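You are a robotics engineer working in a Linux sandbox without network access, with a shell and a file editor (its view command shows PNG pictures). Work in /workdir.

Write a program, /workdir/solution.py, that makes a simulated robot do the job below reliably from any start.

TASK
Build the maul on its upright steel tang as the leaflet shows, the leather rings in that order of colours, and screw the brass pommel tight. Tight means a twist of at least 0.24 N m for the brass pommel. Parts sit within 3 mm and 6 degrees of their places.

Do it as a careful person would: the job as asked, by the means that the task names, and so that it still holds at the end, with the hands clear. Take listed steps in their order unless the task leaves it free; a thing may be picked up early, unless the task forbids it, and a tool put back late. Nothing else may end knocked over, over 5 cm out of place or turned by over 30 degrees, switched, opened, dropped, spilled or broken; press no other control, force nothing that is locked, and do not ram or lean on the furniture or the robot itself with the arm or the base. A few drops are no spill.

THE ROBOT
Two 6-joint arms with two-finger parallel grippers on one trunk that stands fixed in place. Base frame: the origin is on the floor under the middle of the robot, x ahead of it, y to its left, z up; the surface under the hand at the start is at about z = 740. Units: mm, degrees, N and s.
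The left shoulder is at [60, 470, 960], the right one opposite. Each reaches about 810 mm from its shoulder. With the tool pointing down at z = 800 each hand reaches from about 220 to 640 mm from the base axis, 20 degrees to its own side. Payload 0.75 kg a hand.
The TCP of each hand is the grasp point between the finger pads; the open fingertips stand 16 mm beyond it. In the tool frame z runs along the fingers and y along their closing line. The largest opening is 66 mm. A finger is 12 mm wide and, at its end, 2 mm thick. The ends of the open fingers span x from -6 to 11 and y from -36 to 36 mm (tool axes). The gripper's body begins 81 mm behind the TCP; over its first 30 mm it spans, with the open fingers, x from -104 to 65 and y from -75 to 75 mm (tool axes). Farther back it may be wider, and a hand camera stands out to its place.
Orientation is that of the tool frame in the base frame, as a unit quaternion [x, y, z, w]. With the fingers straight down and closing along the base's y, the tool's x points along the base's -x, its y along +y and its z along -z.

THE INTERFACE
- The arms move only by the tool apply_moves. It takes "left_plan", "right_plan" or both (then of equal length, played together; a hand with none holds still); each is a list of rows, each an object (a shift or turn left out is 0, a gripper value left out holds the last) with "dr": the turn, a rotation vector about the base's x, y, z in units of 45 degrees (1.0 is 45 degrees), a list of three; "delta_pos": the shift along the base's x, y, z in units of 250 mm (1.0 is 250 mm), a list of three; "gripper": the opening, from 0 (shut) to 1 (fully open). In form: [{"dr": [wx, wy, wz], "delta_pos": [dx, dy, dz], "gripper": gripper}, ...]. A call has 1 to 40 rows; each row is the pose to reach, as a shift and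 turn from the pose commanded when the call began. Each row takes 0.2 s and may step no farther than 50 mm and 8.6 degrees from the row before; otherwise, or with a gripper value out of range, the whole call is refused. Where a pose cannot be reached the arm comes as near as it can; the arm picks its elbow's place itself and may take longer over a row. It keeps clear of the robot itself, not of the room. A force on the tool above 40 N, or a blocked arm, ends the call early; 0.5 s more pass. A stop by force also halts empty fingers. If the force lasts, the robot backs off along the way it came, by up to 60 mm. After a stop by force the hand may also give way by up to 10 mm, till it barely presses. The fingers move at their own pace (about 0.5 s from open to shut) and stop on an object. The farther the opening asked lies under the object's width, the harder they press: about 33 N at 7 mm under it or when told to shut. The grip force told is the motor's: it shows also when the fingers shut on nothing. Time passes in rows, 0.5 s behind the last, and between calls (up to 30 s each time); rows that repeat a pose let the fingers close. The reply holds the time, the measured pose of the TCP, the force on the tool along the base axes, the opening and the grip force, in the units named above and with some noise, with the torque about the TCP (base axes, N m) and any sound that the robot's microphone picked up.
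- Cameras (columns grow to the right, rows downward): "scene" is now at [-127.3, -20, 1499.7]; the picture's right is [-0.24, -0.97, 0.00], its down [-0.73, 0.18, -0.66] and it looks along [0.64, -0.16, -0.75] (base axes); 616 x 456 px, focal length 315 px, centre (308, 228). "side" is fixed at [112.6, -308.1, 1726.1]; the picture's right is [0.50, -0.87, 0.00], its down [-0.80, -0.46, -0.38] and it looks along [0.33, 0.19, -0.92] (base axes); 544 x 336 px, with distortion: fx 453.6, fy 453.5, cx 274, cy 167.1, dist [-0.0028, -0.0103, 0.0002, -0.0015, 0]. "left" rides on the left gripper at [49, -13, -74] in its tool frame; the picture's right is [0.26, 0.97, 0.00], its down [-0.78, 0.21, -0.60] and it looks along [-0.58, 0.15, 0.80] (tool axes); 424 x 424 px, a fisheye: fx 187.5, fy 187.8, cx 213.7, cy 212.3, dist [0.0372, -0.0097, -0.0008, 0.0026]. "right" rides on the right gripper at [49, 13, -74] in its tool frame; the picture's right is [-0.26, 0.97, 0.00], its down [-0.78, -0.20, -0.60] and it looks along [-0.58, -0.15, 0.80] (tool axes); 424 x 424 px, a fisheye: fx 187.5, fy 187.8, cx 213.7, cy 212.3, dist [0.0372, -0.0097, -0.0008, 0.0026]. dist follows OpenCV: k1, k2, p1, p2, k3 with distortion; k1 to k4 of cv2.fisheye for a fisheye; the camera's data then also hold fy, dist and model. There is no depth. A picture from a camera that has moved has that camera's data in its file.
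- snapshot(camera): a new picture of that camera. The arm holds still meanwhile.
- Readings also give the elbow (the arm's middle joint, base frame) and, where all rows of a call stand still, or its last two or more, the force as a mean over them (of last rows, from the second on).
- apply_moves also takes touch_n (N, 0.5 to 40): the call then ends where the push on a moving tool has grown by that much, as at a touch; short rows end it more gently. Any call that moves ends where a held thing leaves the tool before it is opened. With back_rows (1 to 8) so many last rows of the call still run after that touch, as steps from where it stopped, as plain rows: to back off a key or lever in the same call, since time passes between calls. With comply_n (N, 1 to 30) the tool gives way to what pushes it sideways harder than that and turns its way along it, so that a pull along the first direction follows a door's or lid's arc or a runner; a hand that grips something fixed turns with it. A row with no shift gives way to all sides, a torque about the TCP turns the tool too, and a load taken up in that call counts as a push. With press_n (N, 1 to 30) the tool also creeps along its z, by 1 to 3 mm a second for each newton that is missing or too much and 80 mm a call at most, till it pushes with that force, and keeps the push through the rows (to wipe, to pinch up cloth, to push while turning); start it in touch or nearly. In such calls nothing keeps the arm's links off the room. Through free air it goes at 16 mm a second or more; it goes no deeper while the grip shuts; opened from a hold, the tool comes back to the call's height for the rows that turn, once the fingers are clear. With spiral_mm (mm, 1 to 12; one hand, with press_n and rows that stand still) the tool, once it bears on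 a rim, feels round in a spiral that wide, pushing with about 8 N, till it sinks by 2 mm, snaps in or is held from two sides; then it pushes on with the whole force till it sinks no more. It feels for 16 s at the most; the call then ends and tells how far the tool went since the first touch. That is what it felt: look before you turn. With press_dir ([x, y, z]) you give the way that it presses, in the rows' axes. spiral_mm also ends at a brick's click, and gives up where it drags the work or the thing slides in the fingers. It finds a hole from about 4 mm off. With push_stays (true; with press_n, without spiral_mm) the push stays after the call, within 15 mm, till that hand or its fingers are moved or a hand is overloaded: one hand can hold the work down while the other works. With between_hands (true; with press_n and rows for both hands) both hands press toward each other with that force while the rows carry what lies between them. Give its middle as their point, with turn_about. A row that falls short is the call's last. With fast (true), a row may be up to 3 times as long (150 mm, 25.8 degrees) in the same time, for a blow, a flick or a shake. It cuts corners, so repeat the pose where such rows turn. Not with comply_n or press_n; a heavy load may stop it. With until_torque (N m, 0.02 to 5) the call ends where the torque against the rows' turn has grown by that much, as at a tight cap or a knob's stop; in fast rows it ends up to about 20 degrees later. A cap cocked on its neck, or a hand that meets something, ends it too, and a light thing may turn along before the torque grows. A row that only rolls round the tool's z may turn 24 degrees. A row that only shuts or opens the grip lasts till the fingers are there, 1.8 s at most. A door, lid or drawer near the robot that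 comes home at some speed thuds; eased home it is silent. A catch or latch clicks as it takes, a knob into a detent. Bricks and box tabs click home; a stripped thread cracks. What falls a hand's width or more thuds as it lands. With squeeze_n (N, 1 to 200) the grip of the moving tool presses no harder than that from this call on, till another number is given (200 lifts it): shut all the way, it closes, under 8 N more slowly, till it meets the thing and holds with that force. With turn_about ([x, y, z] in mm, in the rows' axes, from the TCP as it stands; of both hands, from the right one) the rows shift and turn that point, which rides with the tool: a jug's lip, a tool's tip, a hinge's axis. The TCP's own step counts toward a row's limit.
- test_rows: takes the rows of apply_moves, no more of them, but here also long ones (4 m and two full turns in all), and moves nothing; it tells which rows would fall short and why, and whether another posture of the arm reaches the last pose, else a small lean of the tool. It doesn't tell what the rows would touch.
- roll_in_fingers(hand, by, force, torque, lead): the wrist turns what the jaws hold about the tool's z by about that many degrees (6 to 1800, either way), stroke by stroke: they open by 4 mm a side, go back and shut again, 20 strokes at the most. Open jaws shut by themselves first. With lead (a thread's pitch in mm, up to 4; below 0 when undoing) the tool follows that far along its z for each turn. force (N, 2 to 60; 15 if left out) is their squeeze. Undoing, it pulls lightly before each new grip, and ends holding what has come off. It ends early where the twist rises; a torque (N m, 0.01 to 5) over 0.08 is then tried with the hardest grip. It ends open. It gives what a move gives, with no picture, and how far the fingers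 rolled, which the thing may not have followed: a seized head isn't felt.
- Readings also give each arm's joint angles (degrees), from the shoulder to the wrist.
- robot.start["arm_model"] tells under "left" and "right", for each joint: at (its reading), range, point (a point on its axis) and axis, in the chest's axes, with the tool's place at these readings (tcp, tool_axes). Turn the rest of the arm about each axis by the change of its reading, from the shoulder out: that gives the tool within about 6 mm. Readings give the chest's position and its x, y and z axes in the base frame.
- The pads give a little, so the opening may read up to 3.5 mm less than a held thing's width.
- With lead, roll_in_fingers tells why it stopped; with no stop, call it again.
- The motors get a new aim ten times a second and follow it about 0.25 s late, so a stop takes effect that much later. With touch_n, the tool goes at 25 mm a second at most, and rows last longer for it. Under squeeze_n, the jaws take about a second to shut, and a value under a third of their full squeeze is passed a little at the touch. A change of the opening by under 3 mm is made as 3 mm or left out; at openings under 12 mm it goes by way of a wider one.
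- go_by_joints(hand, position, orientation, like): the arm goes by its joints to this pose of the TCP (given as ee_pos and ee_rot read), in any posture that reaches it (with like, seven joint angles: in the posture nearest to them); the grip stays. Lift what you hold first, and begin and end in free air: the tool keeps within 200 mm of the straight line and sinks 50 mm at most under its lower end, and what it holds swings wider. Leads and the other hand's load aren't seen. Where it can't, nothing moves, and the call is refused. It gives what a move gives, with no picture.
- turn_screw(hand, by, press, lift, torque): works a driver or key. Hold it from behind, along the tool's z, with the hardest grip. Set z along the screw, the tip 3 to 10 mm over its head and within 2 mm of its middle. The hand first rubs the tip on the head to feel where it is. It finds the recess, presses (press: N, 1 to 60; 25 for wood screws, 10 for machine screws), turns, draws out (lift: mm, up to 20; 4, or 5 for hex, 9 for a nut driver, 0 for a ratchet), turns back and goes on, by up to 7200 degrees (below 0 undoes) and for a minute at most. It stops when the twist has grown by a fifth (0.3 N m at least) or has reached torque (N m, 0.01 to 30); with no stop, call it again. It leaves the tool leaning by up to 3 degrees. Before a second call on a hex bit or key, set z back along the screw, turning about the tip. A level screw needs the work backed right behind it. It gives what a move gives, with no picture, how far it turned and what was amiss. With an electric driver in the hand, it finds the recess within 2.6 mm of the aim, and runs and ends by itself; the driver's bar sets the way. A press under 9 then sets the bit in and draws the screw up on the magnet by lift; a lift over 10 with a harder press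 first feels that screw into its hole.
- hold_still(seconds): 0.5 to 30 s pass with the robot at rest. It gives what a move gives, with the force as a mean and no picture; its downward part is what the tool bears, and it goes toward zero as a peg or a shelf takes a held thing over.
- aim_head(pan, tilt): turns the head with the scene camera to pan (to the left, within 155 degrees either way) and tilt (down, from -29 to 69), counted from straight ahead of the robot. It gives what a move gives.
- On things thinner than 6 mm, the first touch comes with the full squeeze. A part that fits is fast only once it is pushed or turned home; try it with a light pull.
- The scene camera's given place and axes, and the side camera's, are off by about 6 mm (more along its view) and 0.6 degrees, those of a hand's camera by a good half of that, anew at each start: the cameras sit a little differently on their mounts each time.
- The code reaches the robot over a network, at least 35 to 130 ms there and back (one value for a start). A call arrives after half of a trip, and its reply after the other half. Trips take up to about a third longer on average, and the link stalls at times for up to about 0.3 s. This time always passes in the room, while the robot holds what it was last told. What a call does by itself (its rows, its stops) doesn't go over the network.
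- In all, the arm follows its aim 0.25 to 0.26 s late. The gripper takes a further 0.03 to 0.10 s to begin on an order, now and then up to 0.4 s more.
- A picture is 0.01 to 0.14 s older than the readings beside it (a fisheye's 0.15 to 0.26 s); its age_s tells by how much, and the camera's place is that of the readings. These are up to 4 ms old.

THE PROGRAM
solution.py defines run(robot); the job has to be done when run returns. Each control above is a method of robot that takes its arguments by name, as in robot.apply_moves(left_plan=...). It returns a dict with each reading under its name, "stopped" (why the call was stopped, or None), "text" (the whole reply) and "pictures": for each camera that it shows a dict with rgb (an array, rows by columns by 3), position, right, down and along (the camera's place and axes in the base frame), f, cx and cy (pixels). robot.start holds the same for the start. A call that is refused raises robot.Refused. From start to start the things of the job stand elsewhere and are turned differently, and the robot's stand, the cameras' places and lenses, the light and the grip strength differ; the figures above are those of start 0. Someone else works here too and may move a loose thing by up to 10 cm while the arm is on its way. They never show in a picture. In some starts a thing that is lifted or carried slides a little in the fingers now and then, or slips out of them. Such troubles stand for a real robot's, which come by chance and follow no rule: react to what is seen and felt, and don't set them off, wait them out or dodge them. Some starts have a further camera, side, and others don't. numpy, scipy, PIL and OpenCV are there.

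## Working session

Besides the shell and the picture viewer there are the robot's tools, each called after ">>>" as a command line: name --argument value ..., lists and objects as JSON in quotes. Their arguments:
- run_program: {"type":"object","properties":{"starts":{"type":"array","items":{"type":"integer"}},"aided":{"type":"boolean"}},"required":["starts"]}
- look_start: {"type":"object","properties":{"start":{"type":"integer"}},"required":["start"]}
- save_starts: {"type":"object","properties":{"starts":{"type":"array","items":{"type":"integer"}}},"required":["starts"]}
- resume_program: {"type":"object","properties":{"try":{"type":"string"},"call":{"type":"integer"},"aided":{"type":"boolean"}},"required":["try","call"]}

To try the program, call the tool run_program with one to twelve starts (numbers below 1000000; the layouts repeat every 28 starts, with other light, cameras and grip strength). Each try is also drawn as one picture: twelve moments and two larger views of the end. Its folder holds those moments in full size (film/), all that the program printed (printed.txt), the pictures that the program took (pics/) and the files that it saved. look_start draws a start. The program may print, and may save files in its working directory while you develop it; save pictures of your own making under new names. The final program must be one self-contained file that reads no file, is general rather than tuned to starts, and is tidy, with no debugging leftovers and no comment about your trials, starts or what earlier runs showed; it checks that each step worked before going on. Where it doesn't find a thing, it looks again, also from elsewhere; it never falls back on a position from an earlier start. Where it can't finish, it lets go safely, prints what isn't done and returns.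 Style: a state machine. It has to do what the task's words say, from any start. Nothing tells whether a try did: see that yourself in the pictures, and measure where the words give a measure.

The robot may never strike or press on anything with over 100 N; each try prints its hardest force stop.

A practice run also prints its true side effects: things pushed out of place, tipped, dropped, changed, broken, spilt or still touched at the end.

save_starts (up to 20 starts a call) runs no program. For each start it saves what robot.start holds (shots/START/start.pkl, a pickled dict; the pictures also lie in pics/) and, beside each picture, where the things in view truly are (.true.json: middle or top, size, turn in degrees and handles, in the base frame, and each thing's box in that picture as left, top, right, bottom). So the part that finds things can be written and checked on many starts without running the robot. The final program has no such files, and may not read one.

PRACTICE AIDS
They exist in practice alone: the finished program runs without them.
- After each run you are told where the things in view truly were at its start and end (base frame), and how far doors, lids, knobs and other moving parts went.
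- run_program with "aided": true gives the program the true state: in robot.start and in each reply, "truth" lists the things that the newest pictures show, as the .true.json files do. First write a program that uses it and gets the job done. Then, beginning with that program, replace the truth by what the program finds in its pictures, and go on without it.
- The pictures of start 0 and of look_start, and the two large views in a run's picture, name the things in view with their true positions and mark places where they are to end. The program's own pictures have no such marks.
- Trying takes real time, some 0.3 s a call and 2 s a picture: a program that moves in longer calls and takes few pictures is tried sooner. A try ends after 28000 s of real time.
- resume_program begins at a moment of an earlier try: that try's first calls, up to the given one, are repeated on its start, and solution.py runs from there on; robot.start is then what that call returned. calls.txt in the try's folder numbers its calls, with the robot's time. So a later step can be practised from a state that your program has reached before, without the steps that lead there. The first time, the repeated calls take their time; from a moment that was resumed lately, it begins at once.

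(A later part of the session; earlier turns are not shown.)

```bash
cd /workdir; ls; wc -l src/*.py; cat src/a_geom.py src/b_arm.py
```

```text
__pycache__
build.sh
cam0.py
fake.py
lib.py
lib0.py
logs.py
mont.py
pics
replay.py
runs
shots
solution.py
src
start0
v
vis0.py
   187 src/a_geom.py
   321 src/b_arm.py
   270 src/c_view.py
   334 src/d_parts.py
    88 src/dev.py
   229 src/e_bench.py
   353 src/f_job.py
     4 src/x0.py
    53 src/x1.py
   124 src/x2.py
    30 src/x3.py
    40 src/x4.py
  2033 total
"""Builds the maul on its tang in the leaflet's order and screws the pommel tight.

Places are given in the board's frame: the origin lies on the floor under the tang, x runs along
the mat's short side away from the robot, z is up. Units are mm, degrees, N and N m. A pose is a
4 x 4 matrix; a twist is a turn (rotation vector) followed by a shift, both along the board's axes.
"""
from copy import copy
from dataclasses import dataclass

import cv2
import numpy as np
from scipy.linalg import block_diag
from scipy.spatial.transform import Rotation

X, Y, Z = np.eye(3)

TABLE_Z, MAT_Z, BLOCK_Z, SEAT_Z, TANG_TOP = 740.0, 752.0, 761.0, 764.0, 953.0
MAT_LOW, MAT_HIGH = np.array([-190.0, -370.0]), np.array([120.0, 370.0])
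GRID_PITCH = 50
GRID_X, GRID_Y = range(-130, 100, GRID_PITCH), range(-330, 350, GRID_PITCH)
BLOCK_HALF, TANG_RADIUS, THREAD_RADIUS, THREAD_LENGTH = 45.0, 5.0, 4.0, 16.0


@dataclass(frozen=True)
class Kind:
    """A turned part; unless it is a plain cylinder, its profile lists (radius, place along the axis)."""
    name: str
    colour: str
    radius: float
    height: float
    profile: tuple = ()


HEAD = Kind("head", "white", 27.0, 70.0, ((25, -35), (27.2, -32.8), (27.2, 32.8), (25, 35)))
COLLAR = Kind("collar", "brass", 21.5, 10.0)
POMMEL = Kind("pommel", "brass", 17.5, 22.0, ((16.1, -11), (17.5, -6), (17.5, 2), (15.4, 7.5), (7, 10)))
RINGS = {colour: Kind(colour + " ring", colour, 15.8, 12.0)
         for colour in ("black", "brown", "red", "white", "blue", "green")}
HOLE_RADIUS = 5.45


@dataclass(eq=False)
class Part:
    kind: Kind
    centre: np.ndarray
    axis: np.ndarray
    support: float = 1.0

    @property
    def bottom(self):
        return self.centre[2] - self.kind.height / 2

    @property
    def threaded(self):
        return length(self.centre[:2]) < 8 and self.centre[2] < TANG_TOP

    def among(self, parts, within=15.0):
        """The nearest part of this kind in a list, if one is that near."""
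        near = [part for part in parts if part.kind is self.kind and length(part.centre - self.centre) < within]
        return min(near, key=lambda part: length(part.centre - self.centre), default=None)

    def moved(self, pose):
        return Part(self.kind, carry(pose, self.centre), pose[:3, :3] @ self.axis, self.support)

    def circle(self, radius, along, count):
        spoke = unit(np.cross(self.axis, [0.3, 0.9, 0.1]))
        return (self.centre + along * self.axis
                + radius * about(self.axis, np.arange(count) * 360 / count) @ spoke)

    def surface(self, count=48):
        """Points whose hull is the part."""
        kind = self.kind
        profile = kind.profile or [(kind.radius, end * kind.height / 2) for end in (-1, 1)]
        return np.concatenate([self.circle(radius, along, count) for radius, along in profile])

    def distance(self, points):
        along = (points - self.centre) @ self.axis
        sideways = length(points - self.centre - along[..., None] * self.axis)
        return box_distance(np.stack([sideways - self.kind.radius,
                                      np.abs(along) - self.kind.height / 2], -1))


TANG = Part(Kind("tang", "steel", TANG_RADIUS, TANG_TOP - MAT_Z), (TANG_TOP + MAT_Z) / 2 * Z, Z)
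BLOCK = Part(Kind("block", "wood", BLOCK_HALF, SEAT_Z - MAT_Z), (SEAT_Z + MAT_Z) / 2 * Z, Z)


class Trouble(Exception):
    """A step did not work out."""


# ---------------------------------------------------------------- geometry

def length(v):
    return np.linalg.norm(v, axis=-1)


def unit(v):
    v = np.asarray(v, float)
    return v / np.maximum(length(v), 1e-9)[..., None]


def angle_between(a, b):
    return np.degrees(np.arccos(np.clip(np.sum(unit(a) * unit(b), -1), -1, 1)))


def box_distance(excess):
    """Signed distance to a box, from how far a point lies beyond each pair of its faces."""
    return length(np.maximum(excess, 0)) + np.minimum(excess.max(-1), 0)


def heading(angle):
    a = np.radians(angle)
    return np.stack([np.cos(a), np.sin(a), 0 * a], -1)


def grid(*axes):
    return np.stack(np.meshgrid(*axes, indexing="ij"), -1).reshape(-1, len(axes)).astype(float)


def turn(vector):
    """Rotation matrices from rotation vectors."""
    vector = np.array(vector, float)
    matrices = Rotation.from_rotvec(vector.reshape(-1, 3), degrees=True).as_matrix()
    return matrices.reshape(vector.shape[:-1] + (3, 3))


def turn_vector(matrix):
    vectors = Rotation.from_matrix(np.array(matrix).reshape(-1, 3, 3)).as_rotvec(degrees=True)
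    return vectors.reshape(matrix.shape[:-2] + (3,))


def about(axis, angle):
    return turn(np.multiply.outer(angle, axis))


def rotate(matrix, vector):
    return (matrix @ np.asarray(vector, float)[..., None])[..., 0]


def pose_of(matrix, place):
    pose = np.zeros(np.broadcast_shapes(np.shape(matrix)[:-2], np.shape(place)[:-1]) + (4, 4))
    pose[..., :3, :3], pose[..., :3, 3], pose[..., 3, 3] = matrix, place, 1
    return pose


def carry(pose, points):
    return rotate(pose[..., :3, :3], points) + pose[..., :3, 3]


def inverse(pose):
    back = np.swapaxes(pose[..., :3, :3], -1, -2)
    return pose_of(back, -rotate(back, pose[..., :3, 3]))


def twisted(pose, twist):
    twist = np.asarray(twist, float)
    return pose_of(turn(twist[..., :3]) @ pose[..., :3, :3], pose[..., :3, 3] + twist[..., 3:])


def shifted(pose, shift):
    return pose_of(pose[..., :3, :3], pose[..., :3, 3] + shift)


def twist_to(goal, pose):
    """The twist that takes pose to goal."""
    matrix = goal[..., :3, :3] @ np.swapaxes(pose[..., :3, :3], -1, -2)
    return np.concatenate([turn_vector(matrix), goal[..., :3, 3] - pose[..., :3, 3]], -1)


def attitude(yaw, tilt):
    """Fingers closing level and leaning by tilt from straight down toward yaw, camera below."""
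    return about(Z, yaw) @ about(Y, 180 - np.asarray(tilt, float))


def yaw_of(pose, near=0.0):
    """The yaw of a tool's attitude, within half a turn of near."""
    yaw = np.degrees(np.arctan2(-pose[0, 1], pose[1, 1]))
    return near + (yaw - near + 180) % 360 - 180


def slopes(function, x, step=0.01):
    """Value and Jacobian of a function that takes a stack of arguments."""
    values = function(x + np.vstack([np.zeros(len(x)), step * np.eye(len(x))]))
    return values[0], np.moveaxis(values[1:] - values[0], 0, -1) / step



# ---------------------------------------------------------------- kinematics

UPPER_ARM, FOREARM, HAND = np.array([60.0, 0.0, 300.0]), 300.0, 199.8
JOINT_LOW = np.array([-120.0, -95.0, 24.0, -165.0, 12.0, -165.0])
JOINT_HIGH = np.array([120.0, 68.0, 168.0, 165.0, 120.0, 165.0])
FULL_OPENING = 66.0


def forward(q):
    """The tool's pose from the shoulder."""
    waist = about(Z, q[..., 0])
    forearm = waist @ about(Y, q[..., 1] + q[..., 2])
    tool = forearm @ about(Z, q[..., 3]) @ about(Y, q[..., 4]) @ about(Z, q[..., 5])
    return pose_of(tool, elbow_of(q) + FOREARM * forearm[..., 2] + HAND * tool[..., 2])


def elbow_of(q):
    return about(Z, q[..., 0]) @ about(Y, q[..., 1]) @ UPPER_ARM


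def backward(pose):
    """Joint angles with the elbow up and the wrist bent down; out of reach, a straight arm."""
    wrist = pose[..., :3, 3] - HAND * pose[..., :3, 2]
    span, upper = length(wrist), length(UPPER_ARM)
    waist = np.degrees(np.arctan2(wrist[..., 1], wrist[..., 0]))
    lean = angle_between(wrist, Z)

    def corner(near, far):
        cosine = (near ** 2 + span ** 2 - far ** 2) / (2 * near * span)
        return np.degrees(np.arccos(np.clip(cosine, -1, 1)))

    shoulder = lean - corner(upper, FOREARM) - angle_between(UPPER_ARM, Z)
    forearm = lean + corner(FOREARM, upper)
    rest = about(Y, -forearm) @ about(Z, -waist) @ pose[..., :3, :3]
    return np.stack([waist, shoulder, forearm - shoulder,
                     np.degrees(np.arctan2(rest[..., 1, 2], rest[..., 0, 2])),
                     np.degrees(np.arccos(np.clip(rest[..., 2, 2], -1, 1))),
                     np.degrees(np.arctan2(rest[..., 2, 1], -rest[..., 2, 0]))], -1)


def joint_room(q):
    """How far the nearest joint is from the end of its usable range."""
    return np.minimum(q - JOINT_LOW, JOINT_HIGH - q).min(-1)


def weight_on_joints(q):
    """The share of its greatest gravity load that each joint bears."""
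    forearm = about(Y, q[..., 1] + q[..., 2])
    wrist = forearm @ about(Z, q[..., 3])
    hand = (wrist @ about(Y, q[..., 4]))[..., 2]
    upper = about(Y, q[..., 1]) @ unit(UPPER_ARM)
    moment = np.cross(Z, hand)
    none = 0 * hand[..., 0]
    return np.stack([none, (upper + 0.7 * forearm[..., 2] + 0.15 * hand)[..., 0] / 1.85,
                     (forearm[..., 2] + 0.25 * hand)[..., 0] / 1.25,
                     np.sum(moment * forearm[..., 2], -1), np.sum(moment * wrist[..., 1], -1),
                     none], -1)


class ArmModel:
    """Where the hand truly is for given joint angles, learnt from what its camera sees.

    The unknowns are joint offsets, joint sag, a twist of the shoulder and a twist of the hand.
    """

    SPREAD = np.array([3.0, 3, 3, 4, 4, 4] + [1.0] * 6
                      + [0.7, 0.7, 1.2, 12, 12, 5] + [0.5, 0.5, 0.5, 1, 1, 1])
    UNEXPLAINED = np.diag(np.square([0.2, 0.2, 0.2, 0.8, 0.8, 0.8]))

    def __init__(self, shoulder):
        self.shoulder = shoulder
        self.errors = np.zeros(len(self.SPREAD))
        self.covariance = np.diag(self.SPREAD ** 2)
        self.sightings = []

    def pose(self, q, errors=None):
        e = self.errors if errors is None else errors
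        bent = q + e[..., :6] + e[..., 6:12] * weight_on_joints(q)
        return (twisted(self.shoulder, e[..., 12:18]) @ forward(bent)
                @ twisted(np.eye(4), e[..., 18:]))

    def joints(self, pose):
        e = self.errors
        bent = backward(inverse(twisted(self.shoulder, e[12:18])) @ pose
                        @ inverse(twisted(np.eye(4), e[18:])))
        q = bent - e[:6]
        for _ in range(2):
            q = bent - e[:6] - e[6:12] * weight_on_joints(q)
        return q

    def doubt(self, q):
        """Covariance of the twist between the modelled and the true pose."""
        pose = self.pose(q)
        _, jacobian = slopes(lambda e: twist_to(self.pose(q, e), pose), self.errors)
        return jacobian @ self.covariance @ jacobian.T + self.UNEXPLAINED

    def learn(self, q, pose, information):
        noise = np.linalg.inv(information + 1e-4 * np.eye(6)) + self.UNEXPLAINED
        self.sightings.append((q, pose, np.linalg.inv(np.linalg.cholesky(noise))))
        qs, poses, whiteners = map(np.array, zip(*self.sightings))
        for _ in range(2):
            misfit, jacobian = slopes(
                lambda e: rotate(whiteners, twist_to(self.pose(qs, e[:, None]), poses)), self.errors)
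            weight = np.repeat(1 / (1 + np.sum(misfit ** 2, 1) / 25), 6)
            jacobian = jacobian.reshape(-1, len(self.errors))
            self.covariance = np.linalg.inv(
                jacobian.T @ (weight[:, None] * jacobian) + np.diag(self.SPREAD ** -2))
            self.errors = self.errors - self.covariance @ (
                jacobian.T @ (weight * misfit.ravel()) + self.errors / self.SPREAD ** 2)


# ---------------------------------------------------------------- moving an arm

FINGER_BALLS = np.array([[3, 1, 11, 5.5], [3, 3, 2, 8], [3, 7, -12, 11], [3, 13, -30, 15],
                         [3, 24, -50, 21]], float)
BODY_BALLS = np.array([[0, -52, -88, 28], [0, -18, -88, 30], [0, 18, -88, 30], [0, 52, -88, 28],
                       [-48, 0, -96, 29], [-82, 0, -96, 28], [50, -10, -80, 21], [50, 10, -80, 21],
                       [0, 0, -125, 45], [0, 0, -165, 40], [0, 0, -200, 42]], float)
FINGERS = 2 * len(FINGER_BALLS)


class Stiction:
    """How far ahead of its place each joint has to be aimed to move one way or the other."""

    DROOP = np.array([0, -1.1, -0.3, 0, -0.2, 0])
    SLACK = np.array([0.2, 0.3, 0.2, 0.13, 0.14, 0.13])
    SLACK_BY_LOAD = np.array([0, 0.6, 0.35, 0, 0.05, 0])

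    def __init__(self):
        self.extra = np.zeros((6, 2))
        self.covariance = np.tile(np.diag([0.2, 0.06]) ** 2, (6, 1, 1))

    def forget(self):
        """After a stop it is unsure what the joints are aimed at."""
        self.covariance[:, 0, 0] += 0.5 ** 2

    def band(self, q):
        """The middle and the half width of the lead within which the joints stick."""
        load = weight_on_joints(q)
        slack = self.SLACK + self.SLACK_BY_LOAD * np.abs(load) + self.extra[:, 1]
        return self.DROOP * load + self.extra[:, 0], np.maximum(slack, 0.03)

    def learn(self, q, lead, side, moved):
        """Takes in the lead at which joints that were pushed to one side have come to rest."""
        drift = np.outer(np.minimum(np.abs(moved).max() / 20 + 0.15, 1) * self.SLACK, [1.0, 0.25])
        self.covariance += drift[:, None] ** 2 * np.eye(2)
        middle, slack = self.band(q)
        surprise = lead - middle - side * slack
        for j in np.flatnonzero((np.abs(side) == 1) & ((moved * side > 0.04) | (surprise * side > 0))):
            row = np.array([1, side[j]])
            gain = self.covariance[j] @ row / (row @ self.covariance[j] @ row + 0.04 ** 2)
            self.extra[j] += gain * surprise[j]
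            self.covariance[j] -= np.outer(gain, row @ self.covariance[j])


class Arm:
    """One arm. Its joints stick, so each is aimed ahead of its goal by the slack it has shown."""

    def __init__(self, robot, side):
        self.robot, self.side = robot, side
        self.mirror = np.array([-1, 1, 1, -1, 1, -1]) if side == "left" else np.ones(6)
        start = robot.start
        self.shoulder = np.add(start["chest position"], start["arm_model"][side]["point"][1])
        self.model = ArmModel(pose_of(np.eye(3), self.shoulder))
        self.correction = np.zeros(6)
        self.held = None
        self.rest = backward(pose_of(attitude(0, 10), [250, 0, 130])) - [10 * self.mirror[0], 0, 0, 0, 0, 0]
        self.read(start)
        self.aim = self.q.copy()
        self.stiction = Stiction()
        eye = View(start["pictures"][side]).pose
        self.mount = inverse(shifted(self.reading, self.shoulder)) @ eye
        self.mount_known = False

    def read(self, reply):
        self.reading = pose_of(Rotation.from_quat(reply[self.side + "_ee_rot"]).as_matrix(),
                               reply[self.side + "_ee_pos"] - self.shoulder)
        self.q = backward(self.reading)
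        self.opening = reply[self.side + "_width"]

    @property
    def pose(self):
        return twisted(self.model.pose(self.q), self.correction)

    @property
    def base(self):
        return self.model.shoulder[:3, 3]

    @property
    def bearing(self):
        """The yaw from the shoulder toward the tang."""
        return np.degrees(np.arctan2(-self.base[1], -self.base[0]))

    @property
    def load(self):
        """The held part in the board's frame."""
        return self.held.moved(self.pose)

    def joints(self, pose):
        return self.model.joints(twisted(pose, -self.correction))

    def place_camera(self, views):
        """Corrects the camera's place on the hand by the fingertips, which stand still in all pictures."""
        still = copy(views[0])
        still.rgb = np.median([view.rgb for view in views], 0).astype(np.float32)
        mount = fit_mount(still, self.mount, self.opening)
        if mount is not None:
            change = self.mount @ inverse(mount)
            self.model.sightings = [(q, pose @ change, trust) for q, pose, trust in self.model.sightings]
            self.mount, self.mount_known = mount, True

    def balls(self, q, opening=None):
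        """Centres and radii of balls that cover the fingers, the hand and the forearm.

        Without an opening, they are those of the hand as it is, with what it holds.
        """
        half = (self.opening if opening is None else opening) / 2
        finger = FINGER_BALLS + [0, half, 0, 0]
        balls = np.vstack([finger, finger * [1, -1, 1, 1], BODY_BALLS])
        if self.held and opening is None:
            kind = self.held.kind
            balls = np.vstack([balls, np.r_[self.held.centre, np.hypot(kind.radius, kind.height / 2)]])
        pose = self.model.pose(q)[..., None, :, :]
        wrist = carry(pose, -HAND * Z)
        elbow = carry(self.model.shoulder, elbow_of(q))[..., None, :]
        forearm = wrist + (elbow - wrist) * np.linspace(0.15, 1, 6)[:, None]
        return (np.concatenate([carry(pose, balls[:, :3]), forearm], -2),
                np.r_[balls[:, 3], np.full(6, 40.0)])

    def send(self, aims, opening=None, **options):
        """Plays joint aims, one to a row; False if a stop that the options ask for ended them early."""
        for first in range(0, len(aims), 40):
            chunk = aims[first:first + 40]
            rows = [{"dr": (twist[:3] / 45).tolist(), "delta_pos": (twist[3:] / 250).tolist()}
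                    for twist in twist_to(forward(chunk), forward(self.aim))]
            if opening is not None:
                rows[0]["gripper"] = min(opening / FULL_OPENING, 1.0)
            reply = self.robot.apply_moves(**{self.side + "_plan": rows}, **options)
            self.read(reply)
            self.aim = chunk[-1].copy()
            if reply["stopped"]:
                self.aim = self.q.copy()
                self.stiction.forget()
                if not options:
                    raise Trouble("the %s arm was stopped: %s" % (self.side, reply["stopped"]))
                return False
        return True

    def jump(self, q):
        """Goes by the joints, which also makes sure of the posture and of what the arm is aimed at."""
        pose = shifted(forward(q), self.shoulder)
        self.read(self.robot.go_by_joints(
            hand=self.side, position=pose[:3, 3].tolist(),
            orientation=Rotation.from_matrix(pose[:3, :3]).as_quat().tolist(),
            like=np.insert(q * self.mirror, 2, 0).tolist()))
        self.aim = q.copy()

    def follow(self, path, step=30.0, free=True, **options):
        """Takes the joints along a path, the tool going about step mm a row; free: it touches nothing."""
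        path = np.vstack([self.q, path])
        moves = twist_to(forward(path[1:]), forward(path[:-1]))
        cost = np.maximum.reduce([length(moves[:, 3:]), 5.5 * length(moves[:, :3]),
                                  3 * np.abs(np.diff(path, axis=0)).max(1)])
        along = np.r_[0, np.cumsum(cost + 1e-6)]
        phase = np.linspace(0, 1, int(np.ceil(1.3 * along[-1] / step)) + 1)
        at = along[-1] * (phase - 0.3 * np.sin(2 * np.pi * phase) / (2 * np.pi))
        path = np.stack([np.interp(at, along, joint) for joint in path.T], 1)
        middle, slack = self.stiction.band(path)
        side = np.clip((self.aim - self.q - middle[0]) / slack[0], -1, 1)
        aims = []
        for k, move in enumerate(np.diff(path, axis=0), 1):
            side = np.clip(side + move / 0.025, -1, 1)
            aims.append(path[k] + middle[k] + side * slack[k])
        done = self.send(np.array(aims + aims[-1:]), **options)
        self.check_hold()
        if done and free:
            self.stiction.learn(self.q, self.aim - self.q, side, self.q - path[0])
        return done

    def line_to(self, goal):
        twist = twist_to(goal, self.pose)
        count = int(max(length(twist[3:]) / 8, length(twist[:3]) / 2)) + 1
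        return self.joints(twisted(self.pose, np.outer(np.arange(1, count + 1) / count, twist)))

    def glide(self, goal, step=12.0, **options):
        """Moves the tool in a straight line."""
        path = self.line_to(goal)
        if joint_room(path).min() < -5 or np.abs(np.diff(path, axis=0, prepend=[self.q])).max() > 30:
            raise Trouble("the %s arm cannot go there in a line" % self.side)
        return self.follow(path, step, **options)

    def settle(self, goal, level, height, tries):
        """Corrects until the tool is that near the goal, sideways and in height."""
        for _ in range(tries):
            twist = twist_to(goal, self.pose)
            if length(twist[3:5]) < level and abs(twist[5]) < height and length(twist[:3]) < 1.5:
                break
            self.glide(goal)

    def withdraw(self):
        """Draws the fingers back along themselves or, failing that, upward."""
        for way in (-60 * self.pose[:3, 2], 60 * Z, 30 * Z):
            if joint_room(self.line_to(shifted(self.pose, way))).min() > -5:
                self.glide(shifted(self.pose, way), 18, free=False)
                break

    def grip(self, opening):
        self.send(np.tile(self.aim, (3, 1)), opening)

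    def release(self, opening):
        self.held = None
        self.grip(opening)

    def holds(self):
        return -5.5 < self.opening - 2 * self.held.kind.radius < 3

    def check_hold(self):
        if self.held and not self.holds():
            raise Trouble("the %s is not in the fingers" % self.held.kind.name)
```

```bash
cd /workdir; cat src/c_view.py
```

```text
# ---------------------------------------------------------------- pictures

W_EDGE, W_LINE, GAMMA = 0.6, 1.0, 2.2
FINGERTIP = np.array([[-7.1, 0, -11], [-2.35, 0, 16], [8.7, -0.9, 16], [14.3, 14.5, -14.2]])
FINGER_HULL = np.vstack([FINGERTIP, [[-16, 0, -62], [19, 30, -42], [19, 55, -45], [19, 55, -70],
                                     [15, 0, -70]]])


class View:
    """A picture with its camera's pose and lens."""

    def __init__(self, picture):
        self.rgb = picture["rgb"].astype(np.float32)
        left, _, right = np.linalg.svd(np.array([picture[k] for k in ("right", "down", "along")]).T)
        self.pose = pose_of(left @ right, picture["position"])
        self.focal = np.array([picture["f"], picture.get("fy", picture["f"])])
        self.middle = np.array([picture["cx"], picture["cy"]])
        self.fisheye = picture["dist"] if picture.get("model") == "fisheye" else None
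        self.free = np.zeros(self.rgb.shape[:2], np.float32)
        self.free[2:-2, 2:-2] = 1
        if self.fisheye is not None:
            rows, columns = np.indices(self.free.shape)
            self.free[np.hypot(columns - self.middle[0], rows - self.middle[1]) > 205] = 0
        green = self.rgb[::3, ::3][is_green(self.rgb[::3, ::3])]
        self.mat_colour = np.median(green, 0) if len(green) > 20 else np.array([68.0, 100, 82])

    @property
    def eye(self):
        return self.pose[:3, 3]

    def stretch(self, angle):
        return 1 + sum(k * angle ** (2 * n + 2) for n, k in enumerate(self.fisheye))

    def project(self, points, pose=None):
        pose = self.pose if pose is None else pose
        local = (points - pose[..., None, :3, 3]) @ pose[..., :3, :3]
        if self.fisheye is None:
            return self.middle + self.focal * local[..., :2] / np.maximum(local[..., 2:], 1e-3)
        angle = np.arctan2(length(local[..., :2]), local[..., 2])[..., None]
        return self.middle + self.focal * unit(local[..., :2]) * angle * self.stretch(angle)

    def rays(self, pixels):
        flat = (pixels - self.middle) / self.focal
        radius = length(flat)[..., None]
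        angle = np.arctan(radius)
        for _ in range(0 if self.fisheye is None else 6):
            angle = radius / self.stretch(angle)
        return np.concatenate([unit(flat) * np.sin(angle), np.cos(angle)], -1) @ self.pose[:3, :3].T

    def on_level(self, pixels, z):
        rays = self.rays(pixels)
        return self.eye + rays * (z - self.eye[2]) / np.minimum(rays[..., 2:], -1e-3)

    def sample(self, pixels, image=None):
        image = self.rgb if image is None else image
        count = pixels.size // 2
        table = np.zeros((count + 512 - count % 512, 2), np.float32)
        table[:count] = pixels.reshape(-1, 2)
        values = cv2.remap(image, table.reshape(-1, 512, 2), None, cv2.INTER_LINEAR)
        return values.reshape((-1,) + image.shape[2:])[:count].reshape(pixels.shape[:-1] + image.shape[2:])

    def scale(self, point):
        """Pixels to a millimetre at a point."""
        return self.focal[0] / length(point - self.eye)

    def hide(self, points, border=3, mask=None):
        """Marks the picture of the hull of some points as not to be used."""
        mask = self.free if mask is None else mask
        ends = grid(range(len(points)), range(len(points)), (0, 0.25, 0.5))
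        first, second = points[ends[:, 0].astype(int)], points[ends[:, 1].astype(int)]
        points = first + (second - first) * ends[:, 2:]
        points = points[angle_between(points - self.eye, self.pose[:3, 2]) < 80]
        if len(points):
            hull = cv2.convexHull(np.clip(self.project(points), -999, 1999).astype(np.int32))
            cv2.fillConvexPoly(mask, hull, 0)
            cv2.polylines(mask, [hull], True, 0, 2 * border)

    def across(self, outline, reach):
        """Pixels every half pixel on lines that cross an outline from the inside out."""
        pixels = self.project(outline.points)
        along = unit(self.project(outline.points + 0.5 * outline.along) - pixels)
        normal = along[:, ::-1] * [1, -1]
        normal *= np.sign(np.sum((pixels - self.project(outline.inside)) * normal, 1))[:, None]
        return pixels[:, None] + np.arange(-reach, reach + 0.01, 0.5)[:, None] * normal[:, None], normal


@dataclass
class Outline:
    """Points on a thing's edge, the edge's direction there, and points on its inner side."""
    points: np.ndarray
    along: np.ndarray
    inside: np.ndarray

    @staticmethod
    def line(start, end, inward, spacing, margin=0.0):
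        count = max(2, int(length(end - start) / spacing))
        share = margin + (1 - 2 * margin) * (np.arange(count) + 0.5) / count
        points = start + np.outer(share, end - start)
        return Outline(points, np.tile(unit(end - start), (count, 1)), points + inward)

    @staticmethod
    def joined(outlines):
        return Outline(*(np.concatenate([getattr(o, name) for o in outlines])
                         for name in ("points", "along", "inside")))


def greenness(rgb):
    return (rgb[..., 1] - rgb[..., 0]) / (rgb[..., 1] + rgb[..., 0] + 20)


def is_green(rgb):
    return (greenness(rgb) > 0.09) & (rgb[..., 1] > 0.95 * rgb[..., 2])


def profiles(view, outline, reach):
    """Colours across an outline, with their pixels and whether those are free to be used."""
    pixels, normal = view.across(outline, reach)
    sideways = normal[:, None, ::-1] * [1, -1]
    colours = sum(view.sample(pixels + k * sideways) for k in (-1, 0, 1)) / 3
    return pixels, normal, colours, view.sample(pixels, view.free) > 0.99


def step_place(pixels, normal, colours, first, width, grey_weight):
    """Where in a window of each profile the colour is half way between its two ends."""
    rows = np.arange(len(first))
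    window = colours[rows[:, None], first[:, None] + np.arange(width)] ** GAMMA
    inner, outer = window[:, :2].mean(1), window[:, -2:].mean(1)
    change = outer - inner
    probe = change - (1 - grey_weight) * change.mean(1, keepdims=True)
    share = rotate(window - inner[:, None], probe) / np.maximum(np.sum(change * probe, 1), 1e-6)[:, None]
    return pixels[rows, first] + normal * 0.5 * (np.sum(1 - np.clip(share, 0, 1), 1) - 0.5)[:, None]


def mat_edges(view, reach):
    """Points of the board's outline, the pixels at which the green ends there, and their normals."""
    outline = board_outline(view.eye)
    pixels, normal, colours, free = profiles(view, outline, reach + 3)
    green, level = is_green(colours), greenness(colours)
    likely = green[:, :-12] & ~green[:, 12:] & free[:, :-12] & free[:, 12:]
    strength = np.where(likely, level[:, 4:-8] - level[:, 8:-4], 0)
    found = strength.max(1) > 0.06
    edges = step_place(pixels, normal, colours, strength.argmax(1), 13, 0.2)
    return outline.points[found], edges[found], normal[found]


def board_outline(eye):
    """The mat's rim, and those top edges of the block that show against the mat."""
    lines = []
    for outward in (X, Y, -X, -Y):
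        along = np.cross(Z, outward)
        half = np.r_[MAT_HIGH - MAT_LOW, 0] / 2
        middle = np.r_[(MAT_HIGH + MAT_LOW) / 2, MAT_Z] + outward * half
        lines.append(Outline.line(middle - along * half, middle + along * half, -5 * outward, 8))
        if eye @ outward < BLOCK_HALF:
            middle, half = BLOCK_Z * Z + BLOCK_HALF * outward, BLOCK_HALF * along
            lines.append(Outline.line(middle - half, middle + half, 5 * outward, 6))
    return Outline.joined(lines)


def mat_lines(view, reach):
    """Points of the mat's bold grid lines, the pixels at which they show, and their normals there."""
    lines = Outline.joined(
        [Outline.line(np.r_[x, -360, MAT_Z], np.r_[x, 360, MAT_Z], GRID_PITCH * X, 10) for x in GRID_X]
        + [Outline.line(np.r_[-180, y, MAT_Z], np.r_[110, y, MAT_Z], GRID_PITCH * Y, 10) for y in GRID_Y])
    pixels, normal, colours, free = profiles(view, lines, reach + 3)
    light = np.log(colours.sum(-1) + 10)
    ridge = light[:, 5:-5] - (light[:, :-10] + light[:, 10:]) / 2
    rows, top = np.arange(len(ridge)), ridge[:, 1:-1].argmax(1) + 1
    before, peak, after = (ridge[rows, top + k] for k in (-1, 0, 1))
    offset = (after - before) / np.maximum(4 * peak - 2 * before - 2 * after, 1e-6)
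    apart = np.abs(np.sum((view.project(lines.inside) - view.project(lines.points)) * normal, 1))
    found = ((is_green(colours) & free).all(1) & (apart > 2 * reach + 6) & (peak > 0.025) & (np.abs(offset) <= 0.5)
             & (np.abs(light[rows, top] - light[rows, top + 10]) < peak + 0.03))
    return lines.points[found], (pixels[rows, top + 5] + normal * offset[:, None] / 2)[found], normal[found]


def on_mat(points, margin=0.0):
    return np.all((points[..., :2] > MAT_LOW + margin) & (points[..., :2] < MAT_HIGH - margin), -1)


def refine(misfit, x, prior, scale):
    """Robust Gauss-Newton steps on misfits in pixels; prior is the information about x = 0."""
    for _ in range(3):
        errors, jacobian = slopes(misfit, x)
        weighted = jacobian.T / (1 + (errors / scale) ** 2) / 0.6 ** 2
        information = weighted @ jacobian
        x = x - np.linalg.solve(information + prior, weighted @ errors + prior @ x)
    return x, information, errors


def rough_turn(view, hand, mount):
    """The turn of the hand under which the green of the picture covers the mat best."""
    pixels = grid(range(4, view.free.shape[1], 8), range(4, view.free.shape[0], 8))
    pixels = pixels[view.sample(pixels, view.free) > 0.99]
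    green, rays = is_green(view.sample(pixels)), view.rays(pixels) @ view.pose[:3, :3]
    best = np.zeros(3)
    for step, count in ((3.0, 4), (1.0, 2)):
        turns = best + step * grid(*[range(-count, count + 1)] * 3)
        scores = []
        for pose in twisted(hand, np.c_[turns, 0 * turns]) @ mount:
            down = rays @ pose[:3, :3].T
            spots = pose[:3, 3] + down * (MAT_Z - pose[2, 3]) / np.minimum(down[:, 2:], -1e-3)
            scores.append(np.sum((on_mat(spots) & (np.abs(spots[:, :2]).max(1) > BLOCK_HALF)) == green))
        best = turns[np.argmax(np.array(scores) - 0.05 * length(turns) ** 2)]
    return np.r_[best, 0, 0, 0]


def register(view, hand, mount, doubt):
    """Corrects the pose of a camera's carrier by the board's edges in the picture.

    Returns the twist and the information about it that the picture gave.
    """
    lost = np.trace(doubt[:3, :3]) > 4
    view.pose = hand @ mount
    twist = rough_turn(view, hand, mount) if lost else np.zeros(6)
    for reach in (9, 7, 5, 3, 2, 2) if lost else (6, 3, 2):
        view.pose = twisted(hand, twist) @ mount
        edges, lines = mat_edges(view, reach), mat_lines(view, reach)
        points, pixels, normal = map(np.concatenate, zip(edges, lines))
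        normal = normal * np.r_[np.full(len(edges[0]), W_EDGE), np.full(len(lines[0]), W_LINE)][:, None]
        twist, information, errors = refine(
            lambda x: np.sum((view.project(points, twisted(hand, x) @ mount) - pixels) * normal, -1),
            twist, np.linalg.inv(doubt), reach / 5)
    if len(errors) < 12 or np.median(np.abs(errors)) > 0.5:
        twist, information = np.zeros(6), np.zeros((6, 6))
    view.pose = twisted(hand, twist) @ mount
    return twist, information


def find_board(view):
    """The board's frame in the base frame, from a picture that shows the whole mat."""
    green = cv2.morphologyEx(is_green(cv2.blur(view.rgb, (2, 2))).astype(np.uint8), cv2.MORPH_OPEN,
                             np.ones((3, 3)))
    count, labels, stats, _ = cv2.connectedComponentsWithStats(green)
    for label in np.argsort(-stats[1:, cv2.CC_STAT_AREA])[:3] + 1:
        spots = view.on_level(np.argwhere(labels == label)[:, ::-1], MAT_Z)[:, :2]
        middle, size, yaw = cv2.minAreaRect(spots.astype(np.float32))
        if np.allclose(sorted(size), MAT_HIGH - MAT_LOW, atol=35):
            matrix = about(Z, (yaw + 90 * (size[0] > size[1]) + 90) % 180 - 90)
            return pose_of(matrix, np.r_[middle, 0] - matrix @ np.r_[(MAT_LOW + MAT_HIGH) / 2, 0])
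    return None


def finger_points(points, opening):
    """Points of one finger, given from its pad, on both fingers in the tool's frame."""
    finger = points + opening / 2 * Y
    return finger, finger * [1, -1, 1]


def fit_mount(view, mount, opening):
    """The camera's place on the hand by the dark fingertips in a picture, if they show clearly."""
    outline = Outline.joined([
        Outline.line(tip[k], tip[k + 1], 0.3 * (tip.mean(0) - (tip[k] + tip[k + 1]) / 2), 2, margin)
        for tip in finger_points(FINGERTIP, opening) for k, margin in enumerate((0.1, 0.2, 0.1))])
    shift = np.zeros(3)
    for reach in (16, 10, 5, 3, 2):
        view.pose = shifted(mount, shift)
        pixels, normal, colours, _ = profiles(view, outline, reach + 2)
        light = np.log(colours.max(-1) + 8)
        strength = light[:, 8:] - light[:, :-8]
        found = strength.max(1) > 0.35
        edges = step_place(pixels, normal, colours, strength.argmax(1), 9, 1.0)[found]
        shift, _, errors = refine(
            lambda x: np.sum((view.project(outline.points[found], shifted(mount, x)) - edges)
                             * normal[found], -1), shift, np.eye(3) / 9, reach / 5)
    if len(errors) < 25 or np.median(np.abs(errors)) > 0.6:
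        return None
    return shifted(mount, shift)
```

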